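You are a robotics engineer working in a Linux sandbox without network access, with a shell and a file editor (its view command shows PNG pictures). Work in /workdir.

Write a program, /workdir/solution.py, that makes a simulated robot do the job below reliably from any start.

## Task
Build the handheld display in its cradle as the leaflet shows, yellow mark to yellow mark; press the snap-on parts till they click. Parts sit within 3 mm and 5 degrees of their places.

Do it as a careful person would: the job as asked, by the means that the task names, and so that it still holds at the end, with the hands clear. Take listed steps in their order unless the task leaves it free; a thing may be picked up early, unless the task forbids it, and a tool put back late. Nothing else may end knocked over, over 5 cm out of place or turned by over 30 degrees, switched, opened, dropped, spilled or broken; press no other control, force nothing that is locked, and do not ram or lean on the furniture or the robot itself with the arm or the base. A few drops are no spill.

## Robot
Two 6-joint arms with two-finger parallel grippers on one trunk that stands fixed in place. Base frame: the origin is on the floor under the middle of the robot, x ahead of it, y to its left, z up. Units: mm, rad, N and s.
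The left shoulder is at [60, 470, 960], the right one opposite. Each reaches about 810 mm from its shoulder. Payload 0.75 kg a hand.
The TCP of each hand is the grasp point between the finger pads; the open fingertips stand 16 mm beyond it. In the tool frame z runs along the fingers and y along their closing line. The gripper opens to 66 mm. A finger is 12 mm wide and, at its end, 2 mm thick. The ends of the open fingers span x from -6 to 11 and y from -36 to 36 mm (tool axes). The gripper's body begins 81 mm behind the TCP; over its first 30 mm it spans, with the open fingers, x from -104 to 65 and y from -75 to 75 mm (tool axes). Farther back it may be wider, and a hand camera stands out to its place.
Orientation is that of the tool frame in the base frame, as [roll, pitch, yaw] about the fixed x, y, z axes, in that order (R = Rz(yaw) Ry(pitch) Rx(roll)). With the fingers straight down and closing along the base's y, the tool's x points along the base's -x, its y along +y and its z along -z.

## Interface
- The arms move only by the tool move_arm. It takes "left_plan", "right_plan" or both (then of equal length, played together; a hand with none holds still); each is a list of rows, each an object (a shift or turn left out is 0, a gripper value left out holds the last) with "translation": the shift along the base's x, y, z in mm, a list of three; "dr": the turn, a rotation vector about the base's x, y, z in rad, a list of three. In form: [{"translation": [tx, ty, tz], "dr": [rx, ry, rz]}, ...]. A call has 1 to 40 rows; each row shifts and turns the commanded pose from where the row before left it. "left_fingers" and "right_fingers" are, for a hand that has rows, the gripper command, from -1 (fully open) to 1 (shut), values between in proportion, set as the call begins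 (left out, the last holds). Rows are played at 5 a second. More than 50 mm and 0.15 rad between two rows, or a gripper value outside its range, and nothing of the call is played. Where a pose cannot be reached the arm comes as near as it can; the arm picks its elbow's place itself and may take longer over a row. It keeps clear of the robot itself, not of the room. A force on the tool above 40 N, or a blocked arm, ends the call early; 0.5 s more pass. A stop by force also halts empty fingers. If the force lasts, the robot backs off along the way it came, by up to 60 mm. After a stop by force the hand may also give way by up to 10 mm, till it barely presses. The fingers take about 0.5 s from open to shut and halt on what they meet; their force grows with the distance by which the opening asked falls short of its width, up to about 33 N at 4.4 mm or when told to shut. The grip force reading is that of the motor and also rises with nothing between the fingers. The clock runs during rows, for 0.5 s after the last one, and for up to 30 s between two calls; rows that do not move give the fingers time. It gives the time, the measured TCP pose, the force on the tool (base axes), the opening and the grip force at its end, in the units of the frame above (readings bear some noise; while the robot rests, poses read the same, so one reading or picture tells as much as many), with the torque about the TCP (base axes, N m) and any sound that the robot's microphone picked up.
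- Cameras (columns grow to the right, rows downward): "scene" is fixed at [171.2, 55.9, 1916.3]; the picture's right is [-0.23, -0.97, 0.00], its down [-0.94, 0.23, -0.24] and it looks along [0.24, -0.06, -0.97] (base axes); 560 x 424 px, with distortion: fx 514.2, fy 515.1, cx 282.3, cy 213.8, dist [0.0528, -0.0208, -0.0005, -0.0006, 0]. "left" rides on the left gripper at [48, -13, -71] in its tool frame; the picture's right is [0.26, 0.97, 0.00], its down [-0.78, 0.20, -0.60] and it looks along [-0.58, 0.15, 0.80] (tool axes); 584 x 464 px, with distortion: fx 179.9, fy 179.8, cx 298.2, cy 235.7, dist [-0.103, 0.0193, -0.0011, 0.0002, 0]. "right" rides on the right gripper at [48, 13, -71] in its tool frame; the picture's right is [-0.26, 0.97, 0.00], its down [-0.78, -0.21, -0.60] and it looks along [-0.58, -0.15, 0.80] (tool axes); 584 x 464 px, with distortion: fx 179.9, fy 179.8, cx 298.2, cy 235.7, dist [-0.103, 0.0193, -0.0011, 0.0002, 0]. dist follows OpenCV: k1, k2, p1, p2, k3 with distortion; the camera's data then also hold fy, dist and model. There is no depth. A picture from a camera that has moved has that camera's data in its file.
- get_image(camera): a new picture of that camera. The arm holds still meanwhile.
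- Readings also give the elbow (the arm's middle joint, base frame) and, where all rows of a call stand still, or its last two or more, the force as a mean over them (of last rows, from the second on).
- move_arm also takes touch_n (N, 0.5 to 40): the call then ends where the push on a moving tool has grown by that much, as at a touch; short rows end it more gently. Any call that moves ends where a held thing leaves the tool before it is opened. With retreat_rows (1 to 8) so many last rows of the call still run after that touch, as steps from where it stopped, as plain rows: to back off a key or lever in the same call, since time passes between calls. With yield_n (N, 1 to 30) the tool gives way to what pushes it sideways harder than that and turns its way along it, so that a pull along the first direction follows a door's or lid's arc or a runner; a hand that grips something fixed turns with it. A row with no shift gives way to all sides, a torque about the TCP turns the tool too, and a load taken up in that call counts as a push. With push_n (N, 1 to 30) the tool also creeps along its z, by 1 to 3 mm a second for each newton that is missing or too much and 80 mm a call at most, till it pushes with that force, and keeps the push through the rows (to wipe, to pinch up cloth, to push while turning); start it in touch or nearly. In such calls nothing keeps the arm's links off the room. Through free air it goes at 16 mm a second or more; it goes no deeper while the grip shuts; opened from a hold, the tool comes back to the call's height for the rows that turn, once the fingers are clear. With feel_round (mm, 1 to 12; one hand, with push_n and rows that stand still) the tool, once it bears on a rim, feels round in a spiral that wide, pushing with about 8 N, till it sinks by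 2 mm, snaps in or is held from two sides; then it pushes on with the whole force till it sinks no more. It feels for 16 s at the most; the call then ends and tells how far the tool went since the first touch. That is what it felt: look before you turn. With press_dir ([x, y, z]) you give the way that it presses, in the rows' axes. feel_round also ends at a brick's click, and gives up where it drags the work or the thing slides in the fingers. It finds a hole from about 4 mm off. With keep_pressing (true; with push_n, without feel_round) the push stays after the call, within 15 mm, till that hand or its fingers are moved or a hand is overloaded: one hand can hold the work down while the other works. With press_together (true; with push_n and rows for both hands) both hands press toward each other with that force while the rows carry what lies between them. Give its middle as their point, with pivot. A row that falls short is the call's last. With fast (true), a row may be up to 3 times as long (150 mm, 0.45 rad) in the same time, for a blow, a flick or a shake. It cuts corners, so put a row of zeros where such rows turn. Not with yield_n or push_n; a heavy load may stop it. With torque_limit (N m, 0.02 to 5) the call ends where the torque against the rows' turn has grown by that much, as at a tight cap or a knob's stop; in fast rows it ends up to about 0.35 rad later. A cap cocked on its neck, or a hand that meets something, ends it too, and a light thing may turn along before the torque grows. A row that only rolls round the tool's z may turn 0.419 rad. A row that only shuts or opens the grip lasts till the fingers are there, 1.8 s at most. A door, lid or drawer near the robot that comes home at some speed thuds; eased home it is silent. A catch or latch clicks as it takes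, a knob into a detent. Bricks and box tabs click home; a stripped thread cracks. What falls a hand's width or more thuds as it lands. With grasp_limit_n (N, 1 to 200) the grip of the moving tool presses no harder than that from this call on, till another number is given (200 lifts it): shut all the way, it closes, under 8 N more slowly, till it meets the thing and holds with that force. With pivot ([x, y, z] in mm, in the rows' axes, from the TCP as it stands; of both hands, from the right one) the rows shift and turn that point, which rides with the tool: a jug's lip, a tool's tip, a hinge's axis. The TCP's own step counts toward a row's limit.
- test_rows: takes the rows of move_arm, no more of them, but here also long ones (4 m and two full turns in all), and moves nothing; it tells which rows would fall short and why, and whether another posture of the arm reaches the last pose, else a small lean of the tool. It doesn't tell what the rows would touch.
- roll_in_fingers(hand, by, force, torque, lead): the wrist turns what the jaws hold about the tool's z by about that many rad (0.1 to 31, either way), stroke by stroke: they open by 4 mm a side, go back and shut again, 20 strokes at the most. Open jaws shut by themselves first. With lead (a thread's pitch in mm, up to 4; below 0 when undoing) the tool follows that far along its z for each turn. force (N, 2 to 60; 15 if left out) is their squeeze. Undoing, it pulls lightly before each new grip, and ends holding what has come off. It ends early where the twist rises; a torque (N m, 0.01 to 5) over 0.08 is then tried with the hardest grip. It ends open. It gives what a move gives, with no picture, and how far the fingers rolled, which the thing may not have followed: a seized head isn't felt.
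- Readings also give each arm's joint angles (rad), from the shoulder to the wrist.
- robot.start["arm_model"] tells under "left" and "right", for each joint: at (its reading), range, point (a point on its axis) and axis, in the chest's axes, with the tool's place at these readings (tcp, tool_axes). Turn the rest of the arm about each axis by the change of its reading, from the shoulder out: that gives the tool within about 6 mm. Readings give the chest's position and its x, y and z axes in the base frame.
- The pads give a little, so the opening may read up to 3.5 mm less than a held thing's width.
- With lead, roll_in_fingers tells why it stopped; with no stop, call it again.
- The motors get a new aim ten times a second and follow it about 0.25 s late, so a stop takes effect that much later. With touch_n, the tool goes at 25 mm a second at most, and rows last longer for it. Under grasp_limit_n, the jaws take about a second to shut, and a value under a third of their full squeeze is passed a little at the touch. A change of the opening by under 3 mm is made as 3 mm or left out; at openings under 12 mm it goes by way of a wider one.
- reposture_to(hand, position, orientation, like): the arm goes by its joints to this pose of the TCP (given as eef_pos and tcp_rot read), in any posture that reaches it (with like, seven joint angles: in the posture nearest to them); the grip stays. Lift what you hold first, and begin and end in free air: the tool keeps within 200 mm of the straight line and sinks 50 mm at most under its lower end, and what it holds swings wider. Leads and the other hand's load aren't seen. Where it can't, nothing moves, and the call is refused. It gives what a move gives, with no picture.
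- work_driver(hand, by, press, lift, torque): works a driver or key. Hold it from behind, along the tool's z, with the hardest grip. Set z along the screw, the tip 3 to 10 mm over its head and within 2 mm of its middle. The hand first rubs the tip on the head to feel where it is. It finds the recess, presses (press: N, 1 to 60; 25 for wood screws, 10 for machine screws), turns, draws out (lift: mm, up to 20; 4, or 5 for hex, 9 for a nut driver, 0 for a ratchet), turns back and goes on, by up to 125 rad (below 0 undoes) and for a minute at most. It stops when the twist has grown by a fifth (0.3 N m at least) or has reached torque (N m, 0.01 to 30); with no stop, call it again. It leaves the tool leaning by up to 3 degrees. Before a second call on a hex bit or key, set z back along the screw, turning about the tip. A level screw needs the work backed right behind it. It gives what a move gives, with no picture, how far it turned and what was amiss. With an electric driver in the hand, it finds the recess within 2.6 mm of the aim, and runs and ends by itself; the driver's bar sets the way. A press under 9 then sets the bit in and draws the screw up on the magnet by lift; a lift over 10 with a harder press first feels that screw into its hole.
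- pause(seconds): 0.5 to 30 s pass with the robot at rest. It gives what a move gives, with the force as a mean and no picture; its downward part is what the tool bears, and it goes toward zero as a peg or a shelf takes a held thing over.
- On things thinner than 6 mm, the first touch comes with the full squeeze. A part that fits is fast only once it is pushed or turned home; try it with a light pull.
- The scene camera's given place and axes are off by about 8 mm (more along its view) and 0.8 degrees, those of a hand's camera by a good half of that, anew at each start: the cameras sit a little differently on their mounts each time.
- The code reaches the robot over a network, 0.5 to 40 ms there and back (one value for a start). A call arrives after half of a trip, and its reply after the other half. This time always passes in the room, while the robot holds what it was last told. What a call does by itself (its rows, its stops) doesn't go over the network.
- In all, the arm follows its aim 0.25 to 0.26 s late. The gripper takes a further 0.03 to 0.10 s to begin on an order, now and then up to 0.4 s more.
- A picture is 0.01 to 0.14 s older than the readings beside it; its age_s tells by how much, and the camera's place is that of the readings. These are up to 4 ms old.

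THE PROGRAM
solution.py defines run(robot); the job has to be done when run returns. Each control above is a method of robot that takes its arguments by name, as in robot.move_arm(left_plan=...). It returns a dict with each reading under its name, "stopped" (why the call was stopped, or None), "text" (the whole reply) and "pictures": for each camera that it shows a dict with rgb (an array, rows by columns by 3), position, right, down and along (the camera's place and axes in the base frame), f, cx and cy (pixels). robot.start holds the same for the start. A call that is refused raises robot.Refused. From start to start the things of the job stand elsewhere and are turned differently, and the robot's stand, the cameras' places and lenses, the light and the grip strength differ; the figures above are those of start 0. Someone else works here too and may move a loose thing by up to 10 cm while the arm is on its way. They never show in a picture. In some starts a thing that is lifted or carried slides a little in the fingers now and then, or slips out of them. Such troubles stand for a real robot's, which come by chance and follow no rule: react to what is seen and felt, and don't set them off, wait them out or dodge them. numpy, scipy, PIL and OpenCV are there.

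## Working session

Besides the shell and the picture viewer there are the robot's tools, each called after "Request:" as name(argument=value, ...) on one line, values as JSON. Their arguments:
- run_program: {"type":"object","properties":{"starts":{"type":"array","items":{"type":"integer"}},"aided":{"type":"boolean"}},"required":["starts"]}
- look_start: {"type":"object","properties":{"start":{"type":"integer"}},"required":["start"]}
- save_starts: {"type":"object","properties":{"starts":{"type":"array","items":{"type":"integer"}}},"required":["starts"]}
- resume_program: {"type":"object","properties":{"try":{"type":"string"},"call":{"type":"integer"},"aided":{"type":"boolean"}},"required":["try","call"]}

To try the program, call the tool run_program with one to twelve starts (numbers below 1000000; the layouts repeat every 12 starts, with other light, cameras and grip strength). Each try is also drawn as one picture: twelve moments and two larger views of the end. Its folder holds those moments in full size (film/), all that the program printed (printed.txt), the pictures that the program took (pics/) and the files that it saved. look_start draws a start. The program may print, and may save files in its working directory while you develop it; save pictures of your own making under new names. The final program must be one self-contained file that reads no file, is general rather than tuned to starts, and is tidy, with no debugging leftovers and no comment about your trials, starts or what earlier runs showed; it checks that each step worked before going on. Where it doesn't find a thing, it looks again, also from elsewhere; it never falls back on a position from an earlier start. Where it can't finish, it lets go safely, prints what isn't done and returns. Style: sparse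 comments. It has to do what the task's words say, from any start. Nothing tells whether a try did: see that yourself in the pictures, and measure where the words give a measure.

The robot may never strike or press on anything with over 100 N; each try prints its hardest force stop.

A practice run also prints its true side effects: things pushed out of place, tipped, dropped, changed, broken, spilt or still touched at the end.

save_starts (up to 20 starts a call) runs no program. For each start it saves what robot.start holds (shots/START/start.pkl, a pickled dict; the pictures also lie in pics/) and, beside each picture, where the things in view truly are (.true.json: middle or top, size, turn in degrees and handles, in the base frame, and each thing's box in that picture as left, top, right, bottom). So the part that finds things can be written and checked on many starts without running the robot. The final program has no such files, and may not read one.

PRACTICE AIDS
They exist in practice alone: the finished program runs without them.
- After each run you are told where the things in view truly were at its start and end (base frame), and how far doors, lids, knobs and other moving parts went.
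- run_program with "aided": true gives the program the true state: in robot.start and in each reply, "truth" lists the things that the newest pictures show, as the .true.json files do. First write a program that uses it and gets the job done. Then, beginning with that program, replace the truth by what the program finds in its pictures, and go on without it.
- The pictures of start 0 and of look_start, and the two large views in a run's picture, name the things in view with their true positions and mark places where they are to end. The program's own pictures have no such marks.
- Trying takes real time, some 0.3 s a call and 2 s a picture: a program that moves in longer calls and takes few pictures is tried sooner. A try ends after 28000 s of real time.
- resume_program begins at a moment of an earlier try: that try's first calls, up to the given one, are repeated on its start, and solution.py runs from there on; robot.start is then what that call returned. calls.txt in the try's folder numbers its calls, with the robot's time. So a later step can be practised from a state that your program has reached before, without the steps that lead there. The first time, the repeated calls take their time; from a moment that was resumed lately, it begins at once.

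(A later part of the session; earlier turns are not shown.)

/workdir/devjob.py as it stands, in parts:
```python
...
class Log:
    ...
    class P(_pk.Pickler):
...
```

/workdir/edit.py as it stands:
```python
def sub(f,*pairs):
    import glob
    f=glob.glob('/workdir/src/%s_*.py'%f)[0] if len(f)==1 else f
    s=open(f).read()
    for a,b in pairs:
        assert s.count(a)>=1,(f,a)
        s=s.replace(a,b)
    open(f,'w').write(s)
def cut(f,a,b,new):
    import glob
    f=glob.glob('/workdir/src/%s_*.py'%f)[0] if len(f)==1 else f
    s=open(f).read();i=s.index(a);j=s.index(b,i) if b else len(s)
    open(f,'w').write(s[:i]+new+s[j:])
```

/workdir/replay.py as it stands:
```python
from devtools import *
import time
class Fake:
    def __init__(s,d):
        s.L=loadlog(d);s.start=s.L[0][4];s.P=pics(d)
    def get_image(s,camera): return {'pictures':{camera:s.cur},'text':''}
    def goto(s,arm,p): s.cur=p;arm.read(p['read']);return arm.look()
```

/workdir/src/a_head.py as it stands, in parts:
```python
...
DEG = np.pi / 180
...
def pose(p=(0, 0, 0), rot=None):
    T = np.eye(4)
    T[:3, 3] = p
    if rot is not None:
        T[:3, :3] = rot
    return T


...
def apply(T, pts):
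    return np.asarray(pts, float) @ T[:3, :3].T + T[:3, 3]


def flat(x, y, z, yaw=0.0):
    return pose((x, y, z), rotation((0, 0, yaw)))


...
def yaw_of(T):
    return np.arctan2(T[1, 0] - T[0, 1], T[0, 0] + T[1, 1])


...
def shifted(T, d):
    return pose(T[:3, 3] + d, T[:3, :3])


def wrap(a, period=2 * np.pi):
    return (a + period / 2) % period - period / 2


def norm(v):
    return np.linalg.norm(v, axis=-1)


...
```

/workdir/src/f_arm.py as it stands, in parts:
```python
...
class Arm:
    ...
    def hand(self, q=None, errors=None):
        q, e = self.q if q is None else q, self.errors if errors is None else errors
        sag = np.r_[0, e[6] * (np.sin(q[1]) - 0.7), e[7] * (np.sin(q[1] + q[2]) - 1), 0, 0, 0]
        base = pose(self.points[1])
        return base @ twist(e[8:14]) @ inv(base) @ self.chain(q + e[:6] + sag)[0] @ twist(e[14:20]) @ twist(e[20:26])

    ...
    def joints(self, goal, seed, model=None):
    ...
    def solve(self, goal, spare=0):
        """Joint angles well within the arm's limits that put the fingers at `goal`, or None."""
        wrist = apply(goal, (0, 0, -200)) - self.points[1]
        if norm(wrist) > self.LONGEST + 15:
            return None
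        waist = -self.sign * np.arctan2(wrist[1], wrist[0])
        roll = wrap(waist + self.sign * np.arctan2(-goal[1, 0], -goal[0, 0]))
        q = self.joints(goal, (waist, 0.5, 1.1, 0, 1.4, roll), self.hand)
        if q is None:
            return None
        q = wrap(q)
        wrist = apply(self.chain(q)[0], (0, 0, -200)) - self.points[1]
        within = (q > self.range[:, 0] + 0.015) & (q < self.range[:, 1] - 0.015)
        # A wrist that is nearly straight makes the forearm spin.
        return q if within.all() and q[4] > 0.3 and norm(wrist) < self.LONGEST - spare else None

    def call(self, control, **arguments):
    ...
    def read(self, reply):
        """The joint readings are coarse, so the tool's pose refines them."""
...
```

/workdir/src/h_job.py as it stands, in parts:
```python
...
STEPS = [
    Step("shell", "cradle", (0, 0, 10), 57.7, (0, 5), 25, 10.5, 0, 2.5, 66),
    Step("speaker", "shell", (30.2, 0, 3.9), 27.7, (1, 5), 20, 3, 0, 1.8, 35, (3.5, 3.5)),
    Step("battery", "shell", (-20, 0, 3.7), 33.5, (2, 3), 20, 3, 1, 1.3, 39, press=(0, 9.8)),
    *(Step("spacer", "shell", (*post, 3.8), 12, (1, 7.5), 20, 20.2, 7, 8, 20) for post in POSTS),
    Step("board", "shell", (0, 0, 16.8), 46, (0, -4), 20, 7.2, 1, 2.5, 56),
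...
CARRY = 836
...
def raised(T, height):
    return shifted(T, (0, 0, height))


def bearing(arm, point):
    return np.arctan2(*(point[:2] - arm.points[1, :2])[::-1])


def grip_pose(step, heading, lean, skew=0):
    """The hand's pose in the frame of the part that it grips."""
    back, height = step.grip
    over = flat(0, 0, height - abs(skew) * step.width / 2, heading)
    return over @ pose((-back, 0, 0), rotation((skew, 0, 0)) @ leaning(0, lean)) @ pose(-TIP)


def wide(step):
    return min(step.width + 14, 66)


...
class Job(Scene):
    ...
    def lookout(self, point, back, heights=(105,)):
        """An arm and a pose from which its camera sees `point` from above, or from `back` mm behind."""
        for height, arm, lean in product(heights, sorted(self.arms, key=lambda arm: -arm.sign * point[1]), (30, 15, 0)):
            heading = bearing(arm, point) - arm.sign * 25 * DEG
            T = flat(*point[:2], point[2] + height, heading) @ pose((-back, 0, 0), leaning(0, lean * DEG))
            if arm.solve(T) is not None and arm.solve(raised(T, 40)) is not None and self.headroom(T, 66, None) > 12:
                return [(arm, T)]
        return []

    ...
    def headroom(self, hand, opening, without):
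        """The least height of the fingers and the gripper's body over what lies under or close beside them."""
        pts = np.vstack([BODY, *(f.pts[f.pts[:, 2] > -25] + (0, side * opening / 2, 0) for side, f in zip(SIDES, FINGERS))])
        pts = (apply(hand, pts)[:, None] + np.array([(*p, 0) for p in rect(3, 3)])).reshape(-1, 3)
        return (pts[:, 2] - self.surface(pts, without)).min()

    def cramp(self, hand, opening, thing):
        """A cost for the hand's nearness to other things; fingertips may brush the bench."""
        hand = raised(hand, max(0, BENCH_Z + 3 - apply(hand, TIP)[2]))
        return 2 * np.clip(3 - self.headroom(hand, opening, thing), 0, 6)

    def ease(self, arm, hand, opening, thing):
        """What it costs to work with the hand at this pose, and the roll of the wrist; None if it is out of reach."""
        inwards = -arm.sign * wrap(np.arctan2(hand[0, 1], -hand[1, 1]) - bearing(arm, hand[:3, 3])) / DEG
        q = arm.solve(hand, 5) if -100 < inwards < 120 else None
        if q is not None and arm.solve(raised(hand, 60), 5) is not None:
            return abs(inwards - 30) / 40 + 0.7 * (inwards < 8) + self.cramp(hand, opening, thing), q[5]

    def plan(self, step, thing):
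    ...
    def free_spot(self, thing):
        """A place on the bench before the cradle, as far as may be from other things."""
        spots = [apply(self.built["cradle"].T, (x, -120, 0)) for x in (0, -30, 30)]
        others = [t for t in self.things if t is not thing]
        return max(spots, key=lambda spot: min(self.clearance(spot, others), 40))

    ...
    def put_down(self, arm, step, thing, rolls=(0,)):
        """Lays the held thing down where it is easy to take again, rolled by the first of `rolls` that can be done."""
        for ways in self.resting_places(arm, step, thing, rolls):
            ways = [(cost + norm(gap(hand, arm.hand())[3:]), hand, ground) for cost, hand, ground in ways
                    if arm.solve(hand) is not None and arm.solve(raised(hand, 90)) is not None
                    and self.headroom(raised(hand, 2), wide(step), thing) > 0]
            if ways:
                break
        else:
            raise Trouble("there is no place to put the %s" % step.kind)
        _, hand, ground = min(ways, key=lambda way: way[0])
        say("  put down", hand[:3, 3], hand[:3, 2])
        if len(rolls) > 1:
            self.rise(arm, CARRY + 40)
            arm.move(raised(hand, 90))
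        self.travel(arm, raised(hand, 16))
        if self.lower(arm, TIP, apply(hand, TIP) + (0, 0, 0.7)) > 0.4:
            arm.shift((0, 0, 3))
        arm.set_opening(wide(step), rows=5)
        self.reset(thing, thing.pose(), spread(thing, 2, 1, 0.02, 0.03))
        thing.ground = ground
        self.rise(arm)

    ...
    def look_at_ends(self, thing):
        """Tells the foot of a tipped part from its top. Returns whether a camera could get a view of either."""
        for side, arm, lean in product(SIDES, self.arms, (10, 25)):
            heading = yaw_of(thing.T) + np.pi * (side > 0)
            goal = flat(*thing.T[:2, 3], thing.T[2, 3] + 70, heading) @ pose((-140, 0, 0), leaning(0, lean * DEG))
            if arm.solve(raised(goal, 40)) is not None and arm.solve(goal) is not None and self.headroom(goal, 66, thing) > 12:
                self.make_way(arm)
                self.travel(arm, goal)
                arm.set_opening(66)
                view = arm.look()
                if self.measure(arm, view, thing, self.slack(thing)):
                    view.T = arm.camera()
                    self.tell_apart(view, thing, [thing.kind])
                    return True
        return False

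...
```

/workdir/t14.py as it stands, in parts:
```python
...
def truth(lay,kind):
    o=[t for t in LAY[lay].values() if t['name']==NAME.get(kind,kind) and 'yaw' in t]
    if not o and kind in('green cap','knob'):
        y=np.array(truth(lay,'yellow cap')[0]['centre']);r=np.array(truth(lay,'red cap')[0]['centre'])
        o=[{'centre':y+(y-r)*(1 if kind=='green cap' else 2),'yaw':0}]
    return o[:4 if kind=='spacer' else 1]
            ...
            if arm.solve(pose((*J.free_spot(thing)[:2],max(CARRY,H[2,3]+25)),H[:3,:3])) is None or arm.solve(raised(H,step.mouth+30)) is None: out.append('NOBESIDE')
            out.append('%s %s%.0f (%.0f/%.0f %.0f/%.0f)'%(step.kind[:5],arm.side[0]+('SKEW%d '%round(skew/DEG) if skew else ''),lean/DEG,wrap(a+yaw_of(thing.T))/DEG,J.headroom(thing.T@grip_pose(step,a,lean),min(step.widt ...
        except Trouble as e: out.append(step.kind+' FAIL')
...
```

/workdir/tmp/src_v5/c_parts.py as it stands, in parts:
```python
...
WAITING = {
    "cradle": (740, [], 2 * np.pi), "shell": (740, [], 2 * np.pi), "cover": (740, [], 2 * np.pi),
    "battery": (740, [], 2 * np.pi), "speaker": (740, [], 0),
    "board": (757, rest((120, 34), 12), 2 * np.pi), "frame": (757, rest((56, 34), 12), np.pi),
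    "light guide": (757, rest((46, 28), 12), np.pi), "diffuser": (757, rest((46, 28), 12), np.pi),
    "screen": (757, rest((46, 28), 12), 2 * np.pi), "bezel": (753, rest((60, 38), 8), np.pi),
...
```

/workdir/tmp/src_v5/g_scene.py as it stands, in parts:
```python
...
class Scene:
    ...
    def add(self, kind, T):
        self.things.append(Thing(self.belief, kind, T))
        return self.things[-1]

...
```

```bash
cd /workdir && cat > t51.py <<'E'
from t14 import *
R=Fake(glob.glob('runs/018*')[0])
for lay in (0,8,11,9,10,3):
    J=Job(R);J.built['cradle']=J.add('cradle',flat(500,-8,740,-np.pi/2))
    for k in {s.kind for s in STEPS}:
        for t in truth(lay,k): J.add(k,flat(*t['centre'][:2],WAITING[k][0],t['yaw']*DEG))
    for step in (STEPS[0],STEPS[14]):
        thing=[t for t in J.things if t.kind==step.kind][0]
        print(lay,step.kind,thing.T[:3,3],yaw_of(thing.T)/DEG)
        arm=J.arms[1]
        for h in (0,180) if thing.period else ():
          for lean in (15,21,27,30,36):
            H=thing.T@grip_pose(step,h*DEG,lean*DEG)
            inw=-arm.sign * wrap(np.arctan2(H[0, 1], -H[1, 1]) - bearing(arm, H[:3, 3])) / DEG
            if not -100<inw<120: continue
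            wrist = apply(H, (0, 0, -200)) - arm.points[1]
            waist = -arm.sign * np.arctan2(wrist[1], wrist[0])
            roll = wrap(waist + arm.sign * np.arctan2(-H[1, 0], -H[0, 0]))
            q=arm.joints(H,(waist,.5,1.1,0,1.4,roll),arm.hand)
            print('   ',h,lean,round(inw),round(norm(wrist)),None if q is None else np.round(wrap(q),2).tolist(),J.ease(arm,H,66,thing))
print(arm.range)
E
python3 t51.py
```

```text
0 shell [ 356. -126.  740.] -111.0
    180 15 20 403 [0.82, 0.56, 1.88, 0.22, 0.47, 2.57] (np.float64(0.2550712590623216), np.float64(2.568333617885834))
    180 21 20 384 [0.79, 0.53, 1.97, 0.45, 0.33, 2.33] (np.float64(0.2532207898507407), np.float64(2.325562214839991))
    180 27 20 365 [0.77, 0.52, 2.04, 0.94, 0.24, 1.82] None
    180 30 20 356 [0.76, 0.52, 2.08, 1.3, 0.23, 1.45] None
    180 36 20 340 [0.74, 0.53, 2.14, 1.94, 0.29, 0.8] None
0 red cap [ 681. -241.  746.] -87.0
8 shell [ 326. -147.  740.] -111.0
    180 15 19 368 [0.84, 0.48, 2.03, 0.25, 0.39, 2.55] (np.float64(0.2860019212055399), np.float64(2.5531381557233157))
    180 21 19 348 [0.81, 0.46, 2.11, 0.56, 0.26, 2.23] None
    180 27 19 329 [0.79, 0.46, 2.19, 1.27, 0.19, 1.5] None
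    180 30 19 320 [0.78, 0.46, 2.22, 1.69, 0.21, 1.07] None
    180 36 19 304 [0.75, 0.47, 2.28, 2.2, 0.33, 0.54] None
8 red cap [ 674. -225.  746.] -90.0
11 shell [ 355. -150.  740.] -124.0
    180 15 9 382 [0.81, 0.51, 1.97, 0.11, 0.4, 2.87] (np.float64(0.5321925540096503), np.float64(2.868548840565116))
    180 21 9 361 [0.79, 0.49, 2.06, 0.28, 0.24, 2.7] None
    180 27 9 341 [0.78, 0.48, 2.14, 1.0, 0.1, 1.97] None
    180 30 9 331 [0.78, 0.48, 2.18, -1.26, -0.1, -2.06] None
    180 36 9 314 [0.77, 0.49, 2.25, -0.53, -0.25, -2.79] None
11 red cap [ 655. -248.  746.] -89.0
9 shell [ 425. -260.  740.] -81.0
    180 15 69 405 [0.4, 0.56, 1.87, 0.41, 0.69, 1.49] (np.float64(0.9838079622191025), np.float64(1.494587215038619))
    180 21 70 400 [0.35, 0.57, 1.89, 0.58, 0.7, 1.3] (np.float64(0.9892922276881343), np.float64(1.3026956928328337))
    180 27 70 397 [0.29, 0.58, 1.91, 0.74, 0.73, 1.12] (np.float64(0.9946598293921664), np.float64(1.1225258097747055))
    180 30 70 397 [0.27, 0.6, 1.91, 0.82, 0.75, 1.04] (np.float64(0.9972810057175903), np.float64(1.039907037484629))
    180 36 70 396 [0.22, 0.62, 1.91, 0.94, 0.81, 0.89] (np.float64(1.0023611212299184), np.float64(0.8924474156267106))
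9 red cap [ 705. -188.  746.] -105.0
10 shell [ 367. -185.  740.] -56.0
    0 15 -99 430 [0.87, 0.62, 1.76, -0.33, 0.87, -1.06] (np.float64(3.928694957301717), np.float64(-1.064026564420784))
    0 21 -99 437 [0.92, 0.65, 1.73, -0.44, 0.94, -0.96] (np.float64(3.9344850299696406), np.float64(-0.9553579580738631))
    0 27 -100 444 [0.96, 0.68, 1.69, -0.52, 1.02, -0.87] (np.float64(3.940128519787872), np.float64(-0.8655618661669102))
    0 30 -100 448 [0.98, 0.71, 1.67, -0.56, 1.06, -0.83] (np.float64(3.9428760422316245), np.float64(-0.8270615723487666))
    0 36 -100 457 [1.02, 0.75, 1.63, -0.63, 1.14, -0.76] (np.float64(3.9481854437615453), np.float64(-0.7613719907812819))
    180 15 81 414 [0.62, 0.58, 1.83, 0.39, 0.76, 1.31] (np.float64(1.2851541201276029), np.float64(1.3101591564282806))
    180 21 82 414 [0.57, 0.6, 1.83, 0.53, 0.8, 1.16] (np.float64(1.2909690415587076), np.float64(1.1553132037724332))
    180 27 82 415 [0.52, 0.62, 1.83, 0.65, 0.85, 1.02] (np.float64(1.2966509275119136), np.float64(1.0180783818433703))
    180 30 82 417 [0.49, 0.64, 1.82, 0.7, 0.88, 0.96] (np.float64(1.2994222232361452), np.float64(0.9567949320608928))
    180 36 82 420 [0.45, 0.67, 1.81, 0.8, 0.95, 0.85] (np.float64(8.689202417762587), np.float64(0.8487645805581732))
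10 red cap [ 677. -229.  746.] -92.0
3 shell [ 368. -240.  740.] -99.0
    180 15 44 348 [0.53, 0.44, 2.12, 0.47, 0.46, 1.85] (np.float64(0.3616592869007274), np.float64(1.848448890086769))
    180 21 45 335 [0.48, 0.44, 2.17, 0.78, 0.42, 1.51] (np.float64(0.36617416964427835), np.float64(1.5082586848691308))
    180 27 45 323 [0.43, 0.45, 2.21, 1.11, 0.44, 1.15] (np.float64(0.37060851843432746), np.float64(1.1458758184035585))
    180 30 45 318 [0.41, 0.46, 2.23, 1.25, 0.46, 0.98] (np.float64(0.37277956836607035), np.float64(0.9810290001182898))
    180 36 45 310 [0.35, 0.48, 2.26, 1.48, 0.54, 0.71] (np.float64(0.37699784241665774), np.float64(0.7087530986074713))
3 red cap [ 664. -239.  746.] -89.0
[[-3.1  3.1]
 [-1.8  1.2]
 [ 0.   3.1]
 [-3.1  3.1]
 [-1.8  2.2]
 [-3.1  3.1]]
```

```bash
cd /workdir && ls runs | tail -60 | tr '\n' ' '; for r in runs/*start{108,120,132,116,128,140,119,131,143}; do [ -f $r/say.txt ] && { echo == $r; awk '/CHECKPOINT 0/{f=1} /CHECKPOINT 1$/{f=0} f' $r/say.txt | grep -v ' see ' | cut -c1-110 | head -14; }; done 2>/dev/null | head -120; grep -n "STOP" runs/034_start145/say.txt
```

```text
017_start109 018_start108 018_start109 019_start108 020_start108 020_start109 021_start109 022_start109 023_start109 023_start110 023_start111 024_start112 024_start113 024_start114 024_start115 025_start113 026_start116 026_start117 026_start118 026_start119 027_start120 027_start121 027_start122 027_start123 027_start124 027_start125 027_start126 027_start127 028_start108 028_start109 028_start110 028_start111 029_start128 029_start129 029_start130 029_start131 029_start132 029_start133 029_start134 029_start135 030_start132 030_start133 030_start134 030_start135 031_start128 031_start129 032_start128 032_start129 033_start128 033_start129 034_start136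 034_start140 034_start142 034_start143 034_start144 034_start145 034_start146 034_start147 035_start144 036_start144 == runs/019_start108
46 CHECKPOINT 0
46 shell right [ 21. 180. 180.]
53    nudge [-0.4  0.  14.2] F [2.1 0.5 2.4] lag [ -4.1   2.2   0.2   8.2   9.9 -13.5]
54    nudge [-0.6 -0.3 10.3] F [1.8 0.5 2.7] lag [ -4.3   2.3   1.1   8.    9.7 -13.7]
55    nudge [-1.3 -0.7  6.6] F [-1.7 -1.1  3.3] lag [-3.6  2.7  0.9  3.8 12.9 -9.1]
56    nudge [0.9 1.  3.7] F [-5.3 -4.9  1.9] lag [ -4.2   3.   12.2  13.2   1.5 -18.3]
57    nudge [-1.2 -1.1 -0.3] F [3.2 0.9 2.5] lag [ -5.    2.2   1.    6.1   7.6 -10.8]
58   gripped 57.4 22.9 [1.1 0.3 7.5]
65   hover [-0.3  0.5 19.7  0.4  0.3 -2.2]
66    nudge [ 0.1  0.2 17.3] F [1.9 1.3 2.8] lag [-2.9  8.6 -1.3 -3.   9.   4.6]
67    nudge [-0.5  0.1 14.1] F [3.1 0.7 2.7] lag [-2.   8.5 -0.2 -4.2  8.9  6.3]
68    nudge [-0.9 -0.4 11.3] F [0.7 0.1 2.4] lag [-1.9  5.4  5.4 -4.9  7.2  4. ]
69    nudge [-0.2  0.6  7.8] F [-11.6 -10.    1.4] lag [ 3.2  7.1 16.6 -3.3 -1.5  3.7]
70    nudge [ 0.1 -0.2  6.5] F [-7.8 -7.6  2.5] lag [ 2.9  3.4 19.7 -3.9  0.8  3.6]
== runs/020_start108
46 CHECKPOINT 0
46 shell right [ 21. 180. 180.]
53    nudge [ 2.7  2.1 14.8] F [-5.1 -4.5  2. ] lag [ 1.7  0.8 14.7  5.3 -2.8 -5.2]
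54    nudge [ 0.8  0.3 12.5] F [2.  1.8 1.6] lag [ 2.1  5.5  1.  -1.8  6.4  1.5]
55    nudge [ 0.7 -0.1 10.8] F [1.9 0.5 3.1] lag [-5.  -0.3  2.3  1.   7.5 -2.2]
56    nudge [-0.1 -0.1  8.4] F [1.5 0.9 2.5] lag [-4.2 -2.7  4.7  0.4  6.7 -0.3]
57    nudge [-0.5  0.2  6.1] F [1.4 0.6 3.1] lag [-2.7 -2.   3.6 -1.4  6.1  0.3]
58    nudge [-0.8 -0.1  1.9] F [ 0.7 -0.1  3.9] lag [-3.5  1.4  3.4  1.5  5.3 -2.8]
59    nudge [-1.1  0.1  0.2] F [1.4 1.  3. ] lag [-2.5 -0.3  4.3  1.7  5.2 -2.1]
60   gripped 57.4 22.5 [1.1 0.4 7.8]
67   hover [ 0.5 -1.2 18.4 -4.2 -4.   1.1]
68    nudge [ 2.2  1.  18.5] F [-13.  -11.1   1.7] lag [ 1.4  5.6 16.9  2.9  2.5 -2.3]
69    nudge [ 2.6 -0.  17.5] F [3.2 4.2 1.5] lag [ 0.5 18.1 -2.   1.6 10.8  0.4]
70    nudge [ 1.1  0.3 16.1] F [5.4 4.6 0.5] lag [-5.  21.  -2.4  3.9 12.1 -2.8]
== runs/027_start120
46 CHECKPOINT 0
46 shell right [ 30. 180. 180.]
53    nudge [ 1.7  0.6 18.9] F [-2.5 -3.5  4.3]
54    nudge [-0.7 -1.6 15.6] F [1.1 0.8 2.6]
55    nudge [-2.  -1.1 11.3] F [ 0.8 -0.3  2.4]
56    nudge [-0.5 -0.2  8.9] F [-4.2 -3.4  1.7]
57    nudge [-0.3  0.6  7.8] F [-3.9 -3.6  4.9]
58    nudge [ 0.5 -0.4  4.9] F [-3.1 -2.8  3.7]
59    nudge [ 0.7 -0.2  1.5] F [-2.6 -2.6  4.3]
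60    nudge [-0.1 -0.2 -0.5] F [-3.  -3.9  4.4]
61   gripped 57.1 22.6 [-3.5 -5.   4.6]
71   hover [-0.5  0.5 21.1  5.5  2.8 -3.9]
71    nudge [ 0.5  0.5 21.1] F [1.8 1.  2. ]
72    nudge [ 0.1  0.3 18.4] F [-0.1 -0.1  1.4]
== runs/029_start132
46 CHECKPOINT 0
46 shell right [ 30. 180. 180.]
53    nudge [ 0.2  0.2 18. ] F [-3.8 -3.   3.7]
54    nudge [ 0.2 -0.  14.9] F [-3.5 -2.9  4.4]
55    nudge [ 0.4  0.3 13.1] F [-3.4 -2.5  3.8]
56    nudge [0.3 0.2 9.7] F [-3.3 -3.2  3.9]
57    nudge [0.4 0.  6.6] F [-3.9 -3.2  3.3]
58    nudge [0.8 0.6 5.3] F [-2.3 -5.4  3.9]
59    nudge [0.7 0.8 2.6] F [-3.6 -3.5  4.1]
60    nudge [1.2 1.3 2.8] F [1.2 0.8 2.2]
61    nudge [0.7 0.3 1.4] F [1.  1.2 1.6]
62    nudge [-1.   0.1 -1.5] F [ 1.1 -0.2  3.1]
63   gripped 57.3 22.9 [-1.9 -1.   4.9]
73   hover [ 1.1 -0.1 19.6  0.5  0.2 -6.6]
== runs/026_start116
== runs/029_start128
46 CHECKPOINT 0
46 shell right [ 30. 180. 180.]
53    nudge [ 0.5  1.1 18.5] F [-3.4 -3.4  3.3]
54    nudge [ 1.2 -0.9 15.4] F [0.7 1.2 2.8]
55    nudge [-1.   0.9 12.6] F [ 0.6 -0.8  1.8]
56    nudge [-0.1 -0.3  9.9] F [-0.4  0.7  1.8]
57    nudge [-1.1 -0.5  7.1] F [0.4 0.5 2. ]
58    nudge [ 0.7 -0.1  4.1] F [-4.  -3.2  3.5]
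59    nudge [1.5 0.6 2.7] F [-2.4 -3.1  4.1]
60    nudge [-0.7  0.2  1.5] F [1.3 1.2 0.1]
61    nudge [-0.8 -0.2  0.7] F [0.5 0.4 1.2]
62    nudge [-1.1 -0.5  0.1] F [1.2 0.7 1.6]
63   gripped 57.1 22.6 [-1.2 -1.9  4.1]
73   hover [ 2.3 -0.  17.2 -6.3 -2.9 -5.1]
== runs/031_start128
46 CHECKPOINT 0
46 shell right [ 30. 180. 180.]
53    nudge [ 0.8  1.  18.7] F [-2.4 -4.3  3.5]
54    nudge [ 0.5 -0.8 15. ] F [0.9 0.3 1.6]
55    nudge [-1.6 -0.2 11.9] F [-1.1 -1.7  3.5]
56    nudge [1.  1.2 8.9] F [-4.8 -3.1  3.3]
57    nudge [ 0.4 -1.1  6.5] F [0.1 0.8 0.9]
58    nudge [-1.5 -0.4  3.4] F [-0.1 -0.4  2.2]
59    nudge [ 1.9 -1.   1.9] F [-4.  -3.9  3.8]
60    nudge [-1.4  1.   1.3] F [-3.3 -3.7  1.4]
61    nudge [0.7 0.6 1.6] F [-1.8 -0.6  1.8]
62    nudge [-0.  -0.5  0.8] F [-1.4 -1.4  2.1]
63    nudge [1.2 0.3 1.7] F [-3.6 -3.7  3.2]
64    nudge [ 0.1  0.2 -0.5] F [0.2 1.1 2. ]
== runs/032_start128
== runs/033_start128
== runs/034_start140
46 CHECKPOINT 0
46 shell right [ 30.   0. 180. 180.]
53    nudge [ 1.3  2.5 19.1] F [-0.6 -1.9  3.6]
54    nudge [-0.1 -1.  16.2] F [0.9 0.7 1.8]
55    nudge [-0.8 -0.6 13.4] F [ 0.5 -0.7  2.4]
56    nudge [-0.1  1.  11.4] F [-3.6 -2.9  3. ]
57    nudge [ 1.4 -0.4  7.8] F [-4.1 -2.7  3.2]
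58    nudge [0.6 1.1 5.3] F [-2.9 -3.9  3.2]
59    nudge [1.8 1.2 2.9] F [-3.9 -4.   3.4]
60    nudge [ 1.8 -0.1  2.3] F [ 0.8 -0.3  1.2]
61    nudge [-1.4 -0.1  1.1] F [-3.4 -3.3  2. ]
62    nudge [-0.4 -0.   0.5] F [-1.2 -0.1  3. ]
63    nudge [-0.1  0.  -0.4] F [-1.7 -0.4  2.3]
64   gripped 57.1 22.2 [2.5 1.3 2.4]
== runs/026_start119
== runs/029_start131
46 CHECKPOINT 0
46 shell right [ 27. 180. 180.]
53    nudge [ 0.   0.  18.1] F [-2.1 -3.8  3.2]
54    nudge [ 0.3 -0.5 14.9] F [-3.8 -3.7  3.8]
55    nudge [ 1.   1.  12.4] F [-2.4 -2.8  4. ]
56    nudge [ 1.   0.8 12.2] F [-1.9 -2.5  1.8]
57    nudge [ 0.4  0.  11.8] F [-3.9 -2.2  1.4]
58    nudge [-0.3  0.1 11.5] F [-1.6 -2.2  1.4]
59    nudge [-0.7  0.7 11.6] F [-2.2 -1.8 -0.5]
60    nudge [-1.4  0.4 11.3] F [-1.9 -0.5 -0.4]
545:567   STOP stopped in row 14 (left hand): the held thing left the tool; the commanded pose is now the measured one
589:626   STOP stopped in row 7 (left hand): the held thing left the tool; the commanded pose is now the measured one
591:628   STOP stopped in row 25 (left hand): the arm was blocked; the commanded pose is now the measured one
616:664   STOP stopped in row 4 (left hand): the held thing left the tool; the commanded pose is now the measured one
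618:666   STOP stopped in row 17 (left hand): the arm was blocked; the commanded pose is now the measured one
677:776   STOP stopped in row 22 (left hand): the force on the tool passed its limit at 60 N (the readings are from after the
```

```bash
cd /workdir && awk '/CHECKPOINT 0/{f=1} /CHECKPOINT 1$/{f=0} f' runs/029_start131/say.txt | grep -v ' see ' | cut -c1-110 | head -50;  awk '/CHECKPOINT 0/{f=1} /CHECKPOINT 1$/{f=0} f' runs/034_start143/say.txt | grep -v ' see ' | cut -c1-110 | head -40; sed -n 540,700p runs/034_start145/say.txt | grep -v ' see \|nudge' | cut -c1-170
```

```text
46 CHECKPOINT 0
46 shell right [ 27. 180. 180.]
53    nudge [ 0.   0.  18.1] F [-2.1 -3.8  3.2]
54    nudge [ 0.3 -0.5 14.9] F [-3.8 -3.7  3.8]
55    nudge [ 1.   1.  12.4] F [-2.4 -2.8  4. ]
56    nudge [ 1.   0.8 12.2] F [-1.9 -2.5  1.8]
57    nudge [ 0.4  0.  11.8] F [-3.9 -2.2  1.4]
58    nudge [-0.3  0.1 11.5] F [-1.6 -2.2  1.4]
59    nudge [-0.7  0.7 11.6] F [-2.2 -1.8 -0.5]
60    nudge [-1.4  0.4 11.3] F [-1.9 -0.5 -0.4]
61    nudge [ 2.   0.4 12.4] F [-4.3 -1.9  2.3]
62    nudge [ 2.   1.1 13.1] F [2.6 0.8 0. ]
63    nudge [ 3.3 -2.3 10.9] F [ 0.2 -0.5  0.2]
64    nudge [ 0.3 -2.1  9.6] F [ 1.  -0.4  0.8]
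65    nudge [-1.8 -2.4  5. ] F [-1.3 -1.8  2.2]
66    nudge [-0.3  2.8  2.5] F [-2.6 -5.2  4.6]
67    nudge [ 0.7 -0.1  1.5] F [-4.5 -2.2  2.9]
68    nudge [-0.2  0.   1.3] F [-1.9 -3.7  2.9]
69    nudge [-0.3 -0.1  1.1] F [-3.4 -2.4  3.3]
70    nudge [0.3 0.4 1.5] F [-4.3 -3.5  3.6]
71    nudge [0.3 0.4 1.4] F [-2.9 -1.5  2.6]
72    nudge [0.4 0.4 1.4] F [-2.6 -1.2  2. ]
73    nudge [0.8 0.5 1.5] F [-3.2 -2.8  3.1]
74    nudge [-0.1  0.5  1.2] F [-2.7 -2.6  2.9]
75    nudge [-0.2  0.3  1. ] F [-3.2 -1.8  2.3]
76    nudge [0.6 0.8 1.4] F [-4.  -2.4  3.5]
77    nudge [1.2 1.4 1.8] F [-3.8 -2.3  2.6]
78    nudge [1.2 1.  1.6] F [-3.  -1.9  1.9]
79    nudge [ 0.5 -0.6  0.6] F [-2.3 -1.9  1.6]
80    nudge [0.  0.3 0.9] F [-1.8 -1.9  1.8]
81    nudge [0.7 0.5 0.9] F [-2.4 -2.6  1.6]
82    nudge [-0.1  0.4  0.7] F [-1.7 -1.9  0.9]
83    nudge [0.4 1.1 1.1] F [-3.1 -2.4  1.7]
84    nudge [0.3 0.8 1. ] F [-2.7 -1.   0.3]
85    nudge [0.9 1.3 1.4] F [-2.6 -1.9  0.7]
86    nudge [0.8 0.9 1.3] F [-1.9 -1.   0.1]
87    nudge [0.1 1.3 1.2] F [-1.8 -1.2 -1.6]
88    nudge [0.2 1.5 1.4] F [-1.1 -0.9 -0.6]
89    nudge [0.3 0.4 1.2] F [-2.4  0.4 -1.5]
90    nudge [1.  1.1 1.9] F [-2.1 -1.6 -0.1]
91    nudge [0.7 1.5 1.8] F [ 0.1 -0.9 -1. ]
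92    nudge [1.6 1.4 2.4] F [-2.5 -1.8 -1.2]
94   gripped 57.1 22.3 [-0.4  0.5  0.2]
104   hover [  0.    0.7  21.7  -3.5 -11.9  -0.4]
104    nudge [ 0.7 -0.  21.7] F [1.3 1.3 2. ]
105    nudge [ 0.5 -0.3 19.2] F [1.6 2.  2.5]
106    nudge [-0.4 -0.2 14.9] F [-0.5 -1.5  1.9]
107    nudge [-0.4  0.6 13.6] F [2.6 1.2 1.8]
108    nudge [-1.   0.8 12.5] F [2.2 1.5 2.6]
109    nudge [-0.1 -1.2 11.6] F [1.6 2.1 2.5]
46 CHECKPOINT 0
46 shell right [ 27.   0. 180. 180.]
53    nudge [ 1.3  0.2 17.8] F [-2.4 -3.1  4.4]
54    nudge [ 0.8  1.3 15.4] F [-2.4 -3.4  3.8]
55    nudge [ 0.6  0.7 15. ] F [-2.3 -2.2  1.5]
56    nudge [ 0.3  1.3 13.7] F [ 0.1 -0.4  0.5]
57    nudge [-0.4  1.3 11. ] F [-1.5 -2.2  2.9]
58    nudge [-0.2  0.2  8.6] F [-3.1 -3.5  3.8]
59    nudge [ 1. -0.  6.] F [-4.3 -3.4  3.8]
60    nudge [1.2 0.4 4.3] F [-3.3 -3.6  4.9]
61    nudge [2.4 1.3 5.1] F [-1.3 -2.5  2.8]
62    nudge [0.5 3.1 5.1] F [-1.4 -0.6  1.7]
63    nudge [0.5 0.8 4.2] F [-2.4 -1.7  1.4]
64    nudge [0.8 0.1 4.1] F [-2.4 -1.8 -0.2]
65    nudge [ 0.7 -0.1  3.9] F [-2.3 -1.2  0.7]
66    nudge [1.2 1.7 4.7] F [-2.2 -2.1  1.8]
67    nudge [2.  1.2 5.3] F [ 1.4  0.8 -1.1]
68    nudge [2.5 1.3 5.5] F [-2.2 -2.5  1.2]
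69    nudge [1.6 0.6 4.9] F [-1.4 -2.7  1.4]
70    nudge [0.2 0.5 4.2] F [ 0.  -3.3  1.9]
71    nudge [-0.2  0.4  3.9] F [-0.7 -1.9  1.2]
72    nudge [0.8 1.2 4.6] F [-2.5 -2.   1.8]
73    nudge [0.6 0.8 4.3] F [-1.  -2.5  2. ]
74    nudge [0.9 1.2 4.6] F [-1.9 -2.4  0.7]
75    nudge [ 0.3 -0.   3.9] F [-1.2 -2.5  1.6]
76    nudge [0.3 1.  4.2] F [-1.7 -3.   0.8]
77    nudge [0.5 1.2 4.3] F [-1.5 -2.9  1.7]
78    nudge [1.  2.3 5.2] F [-1.2 -2.3  1.5]
79    nudge [2.9 2.2 5.7] F [-0.2  1.3 -0.9]
80    nudge [ 1.5 -0.3  4.4] F [-2.5 -0.9  1.2]
81    nudge [0.6 1.5 4.8] F [-2.6 -3.8  2.9]
82    nudge [0.5 1.3 4.6] F [-4.  -2.1  2.7]
83    nudge [1.1 0.1 4.3] F [-2.7 -1.8  1.7]
84    nudge [0.9 0.2 4.3] F [-1.5 -2.7  0.5]
85    nudge [0.5 0.9 4.2] F [-1.  -2.3  1.7]
86    nudge [0.9 1.1 4.7] F [-2.4 -2.5  1.9]
87    nudge [0.6 0.7 4.5] F [-1.5 -2.1  2.1]
88    nudge [0.7 0.9 4.6] F [-1.2 -2.3  1.9]
89    nudge [0.5 0.8 4.5] F [-1.9 -1.9  1.3]
90    nudge [1.2 1.2 4.7] F [-1.7 -2.7  1.5]
564   gripped 39.6 3.4 [-5.2  0.9  3.7]
567    TEXT ['heard: thud']
567   STOP stopped in row 14 (left hand): the held thing left the tool; the commanded pose is now the measured one
567 TROUBLE the part slipped from the fingers
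573   sight [(0.86, [401.0, 81.0, 739.0], 'diffuser'), (0.29, [401.0, 81.0, 757.0], 'diffuser')]
576   sight [(0.86, [401.0, 81.0, 740.0], 'diffuser'), (0.35, [422.0, 59.0, 739.0], 'diffuser'), (0.18, [514.0, 75.0, 757.0], 'diffuser')]
577 diffuser left [ 36.   0. 180.   0.]
594   gripped 0.7 0.3 [-0.2  1.3  4.4]
594 TROUBLE the diffuser is not in the fingers
602   sight [(0.86, [399.0, 79.0, 740.0], 'diffuser'), (0.23, [397.0, 83.0, 757.0], 'diffuser'), (0.2, [515.0, 75.0, 757.0], 'diffuser')]
606   sight [(0.86, [399.0, 79.0, 740.0], 'diffuser'), (0.18, [512.0, 75.0, 757.0], 'diffuser')]
607 diffuser left [ 36.   0. 180.   0.]
625   gripped 39.6 4.2 [-1.4  2.8  4. ]
626   STOP stopped in row 7 (left hand): the held thing left the tool; the commanded pose is now the measured one
626 TROUBLE the part slipped from the fingers
628   STOP stopped in row 25 (left hand): the arm was blocked; the commanded pose is now the measured one
637   sight [(0.88, [400.0, 78.0, 739.0], 'diffuser'), (0.23, [396.0, 82.0, 757.0], 'diffuser')]
641   sight [(0.85, [400.0, 78.0, 740.0], 'diffuser'), (0.17, [513.0, 74.0, 757.0], 'diffuser')]
642 diffuser left [ 36.   0. 180.   0.]
663   gripped 40.0 3.1 [-1.3  3.   7.7]
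664   STOP stopped in row 4 (left hand): the held thing left the tool; the commanded pose is now the measured one
664 TROUBLE the part slipped from the fingers
666   STOP stopped in row 17 (left hand): the arm was blocked; the commanded pose is now the measured one
675   sight [(0.89, [398.0, 75.0, 739.0], 'diffuser'), (0.25, [398.0, 76.0, 757.0], 'diffuser'), (0.22, [515.0, 75.0, 757.0], 'diffuser')]
679   sight [(0.86, [398.0, 75.0, 740.0], 'diffuser'), (0.54, [520.0, 73.0, 751.0], 'diffuser')]
680 diffuser left [ 36.   0. 180.   0.]
697 TROUBLE the fingers do not get down beside the diffuser
705   sight [(0.88, [397.0, 74.0, 739.0], 'diffuser'), (0.23, [398.0, 75.0, 757.0], 'diffuser')]
708   sight [(0.85, [397.0, 75.0, 740.0], 'diffuser'), (0.4, [516.0, 73.0, 752.0], 'diffuser')]
709 diffuser left [ 36.   0. 180.   0.]
729   gripped 29.5 3.0 [0.4 2.1 5.8]
729 TROUBLE the diffuser is not in the fingers
738   sight [(0.88, [394.0, 72.0, 739.0], 'diffuser'), (0.22, [392.0, 76.0, 757.0], 'diffuser')]
742   sight [(0.83, [394.0, 72.0, 740.0], 'diffuser'), (0.25, [525.0, 20.0, 757.0], 'diffuser'), (0.22, [416.0, 52.0, 740.0], 'diffuser')]
743 diffuser left [ 36.   0. 180.   0.]
756 TROUBLE the diffuser is not where it was
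765   sight [(0.85, [393.0, 72.0, 740.0], 'diffuser'), (0.27, [463.0, 66.0, 757.0], 'diffuser')]
771   sight [(0.75, [394.0, 72.0, 739.0], 'diffuser'), (0.5, [466.0, -65.0, 753.0], 'diffuser'), (0.23, [462.0, 65.0, 757.0], 'diffuser')]
772 diffuser left [ 36.   0. 180.   0.]
776   STOP stopped in row 22 (left hand): the force on the tool passed its limit at 60 N (the readings are from after the
776 TROUBLE the left arm met something
776 GAVE UP the diffuser could not be fitted
```

```bash
cd /workdir && python3 - <<'E'
from edit import *
sub('f',("""        # A wrist that is nearly straight makes the forearm spin.
        return q if within.all() and q[4] > 0.3 and norm(wrist) < self.LONGEST - spare else None
""","""        return q if within.all() and q[4] > 0.1 and norm(wrist) < self.LONGEST - spare else None

    def at_ease(self, goal, lift):
        \"\"\"Whether `goal` and the pose over it can be reached with the wrist bent; a straight one spins the forearm.\"\"\"
        return all(q is not None and q[4] > 0.3 for q in (self.solve(shifted(goal, (0, 0, z))) for z in (0, lift)))
"""))
sub('h',("if arm.solve(T) is not None and arm.solve(raised(T, 40)) is not None and self.headroom(T, 66, None) > 12:","if arm.at_ease(T, 40) and self.headroom(T, 66, None) > 12:"),
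("""                    if arm.solve(hand) is not None and arm.solve(raised(hand, 90)) is not None
                    and self.headroom(raised(hand, 2), wide(step), thing) > 0]""","""                    if arm.at_ease(hand, 90) and self.headroom(raised(hand, 2), wide(step), thing) > 0]"""),
("if arm.solve(raised(goal, 40)) is not None and arm.solve(goal) is not None and self.headroom(goal, 66, thing) > 12:","if arm.at_ease(goal, 40) and self.headroom(goal, 66, thing) > 12:"),
("""        if q is not None and arm.solve(raised(hand, 60), 5) is not None:
            return abs(inwards - 30) / 40 + 0.7 * (inwards < 8) + self.cramp(hand, opening, thing), q[5]
""","""        over = None if q is None else arm.solve(raised(hand, 60), 5)
        if over is not None:
            awkward = 0.7 * (inwards < 8) + 2 * (arm.sign * hand[1, 3] < -60) + 25 * max(0.3 - min(q[4], over[4]), 0)
            return abs(inwards - 30) / 40 + awkward + self.cramp(hand, opening, thing), q[5]
"""))
s=open('t14.py').read()
s=s.replace("            out.append('%s %s%.0f","""            P=thing.T@grip_pose(step,a,lean,skew)
            qs=[arm.solve(X) for X in (P,raised(P,CARRY-P[2,3]),pose((*J.free_spot(thing)[:2],max(CARRY,H[2,3]+25)),H[:3,:3]),H)]
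            if any(q is None or q[4]<0.3 for q in qs): out.append('Q4 '+str([None if q is None else round(q[4],2) for q in qs]).replace('np.float64',''))
            out.append('%s %s%.0f""")
open('t14.py','w').write(s)
E
(python3 t14.py 0 1 2 3 4 5 > tmp/a.txt &  python3 t14.py 6 7 8 9 10 11 > tmp/b.txt; wait; cat tmp/a.txt tmp/b.txt) | sed 's/ ([^)]*\/[^)]*)//g'
```

```text
0 6s Q4 [(0.29), (0.29), (0.62), (0.82)]; shell r36; speak r30; batte r30; space r30; space r30; space r30; space r30; board l30; frame l30; light l30; diffu l33; scree l33; bezel l30; cover r30; red c r30; yello r30; green r30; knob r30
1 6s shell r30; speak r30; batte r30; space r30; space r30; space r30; space r30; board l30; frame l30; light l30; diffu l33; scree l33; bezel l30; cover r30; red c r30; yello r30; green r30; knob r30
2 5s shell r30; speak r30; batte r30; space r30; space r30; space r30; space r30; board l30; frame l30; light l30; diffu l33; scree l33; bezel l30; cover r30; red c r30; yello r30; green r30; knob r30
3 6s shell r30; speak r30; batte r30; space r30; space r30; space r30; space r30; board l30; frame l30; light l30; diffu l33; scree l33; bezel l30; cover r30; red c r30; yello r30; green r30; knob r30
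4 5s shell r30; speak r30; batte r30; space r30; space r30; space r30; space r30; board l30; frame l30; light l30; diffu l33; scree l33; bezel l30; cover r30; red c r30; yello r30; green r30; knob r30
5 5s shell r30; speak r30; batte r30; space r30; space r30; space r30; space r30; board l30; frame l30; light l30; diffu l33; scree l33; bezel l30; cover r30; red c r30; yello r30; green r30; knob r30
6 6s shell r30; speak r30; batte r30; space r30; space r30; space r30; space r30; board l30; frame l30; light l30; diffu l33; scree l33; bezel l30; cover r30; red c r30; yello r30; green r30; knob r30
7 6s shell r30; speak r30; batte r30; space r30; space r30; space r30; space r30; board l30; frame l30; light l30; diffu l33; scree l33; bezel l30; cover r30; red c r30; yello r30; green r30; knob r30
8 6s Q4 [(0.26), (0.27), (0.65), (0.85)]; shell r33; speak r30; batte r30; space r30; space r30; space r30; space r30; board l30; frame l30; light l30; diffu l33; scree l33; bezel lSKEW3 30; cover r30; red c r30; yello r30; green r30; knob r30
9 5s shell r30; speak r30; batte r30; space r30; space r30; space r30; space r30; board l30; frame l30; light l30; diffu l33; scree l33; bezel l30; cover r30; Q4 [(0.73), (0.85), (0.28), (0.46)]; red c r36; yello r30; green r30; knob r30
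10 7s shell r30; speak r30; batte r30; space r30; space r30; space r30; space r30; board l30; frame l30; light l30; diffu l33; scree l33; bezel l30; cover r30; red c r30; yello r30; green r30; knob r30
11 6s Q4 [(0.24), (0.45), (0.85), (1.08)]; shell r21; speak r30; batte r30; space r30; space r30; space r30; space r30; board l30; frame l30; light l30; diffu l33; scree l33; bezel l30; cover r30; red c r30; yello r30; green r30; knob r30
```

```bash
cd /workdir && cat t48.py | head -40; grep -H "left the tool\|is not in the fingers\|not where it was" runs/0{27,29,30,34}_*/say.txt | sed 's/the commanded pose.*//; s/runs.//; s/.say.txt//' | grep -v 034_start14[45] | cut -c1-150 | head -50
```

```text
import re,glob,numpy as np,collections
tot=collections.Counter()
for d in sorted(glob.glob('runs/02[4-9]*')+glob.glob('runs/03[0-9]*')):
    try: s=open(d+'/say.txt').read().split('\n')
    except: continue
    kind=None;held=False;ev=[]
    for l in s:
        m=re.match(r'(\d+) ([a-z ]+) (left|right) \[',l)
        if m and m.group(2).strip(): kind=m.group(2);held=False
        if 'gripped' in l: held=True;k=0;tot[kind]+=1
        if re.search(r' down \[|TROUBLE|put down',l): 
            if 'slipped' in l or 'not in the fingers' in l: ev.append('%s:%s DROP'%(l.split()[0],kind))
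            held=False
        m=re.match(r'(\d+) +see %s (OK|NO) (\S+) n(\d+) s(\d+) \[(.*)\]'%kind,l)
        if m and held:
            v=np.array(m.group(6).split(),float);k+=1
            if np.linalg.norm(v[:3])>1.6 and int(m.group(5))>10 or abs(v[4])>50: ev.append('%s:%s#%d %s %s'%(m.group(1),kind,k,m.group(2),np.r_[v[[0,2]].round(1),v[4].round()]))
    print(d[5:],' | '.join(ev[:9]))
print(tot)
027_start121:638   STOP stopped in row 19 (left hand): the held thing left the tool; 
027_start121:675 TROUBLE the bezel is not where it was
027_start123:726   STOP stopped in row 3 (left hand): the held thing left the tool; 
027_start123:751   STOP stopped in row 5 (left hand): the held thing left the tool; 
027_start123:776 TROUBLE the diffuser is not in the fingers
027_start123:802 TROUBLE the diffuser is not in the fingers
027_start123:828   STOP stopped in row 4 (left hand): the held thing left the tool; 
027_start123:855 TROUBLE the diffuser is not in the fingers
027_start124:50 TROUBLE the shell is not where it was
027_start124:893 TROUBLE the red cap is not in the fingers
027_start125:652 TROUBLE the diffuser is not in the fingers
027_start125:679   STOP stopped in row 5 (left hand): the held thing left the tool; 
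027_start125:705   STOP stopped in row 6 (left hand): the held thing left the tool; 
027_start125:732 TROUBLE the diffuser is not in the fingers
027_start125:758   STOP stopped in row 4 (left hand): the held thing left the tool; 
027_start125:783 TROUBLE the diffuser is not in the fingers
027_start127:152 TROUBLE the battery is not where it was
029_start130:89 TROUBLE the speaker is not where it was
029_start134:139   STOP stopped in row 4 (right hand): the held thing left the tool; 
029_start135:63   STOP stopped in row 8 (right hand): the held thing left the tool; 
034_start136:87 TROUBLE the speaker is not where it was
034_start142:1120   STOP stopped in row 4 (right hand): the held thing left the tool; 
034_start143:141 TROUBLE the speaker is not where it was
034_start146:440   STOP stopped in row 9 (left hand): the held thing left the tool; 
034_start146:665   STOP stopped in row 7 (left hand): the held thing left the tool; 
034_start147:346   STOP stopped in row 16 (right hand): the held thing left the tool; 
034_start147:416 TROUBLE the spacer is not where it was
034_start147:431 TROUBLE the spacer is not where it was
034_start147:455 TROUBLE the spacer is not in the fingers
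034_start147:482 TROUBLE the spacer is not in the fingersgrep: runs/030_*/say.txt: No such file or directory
```

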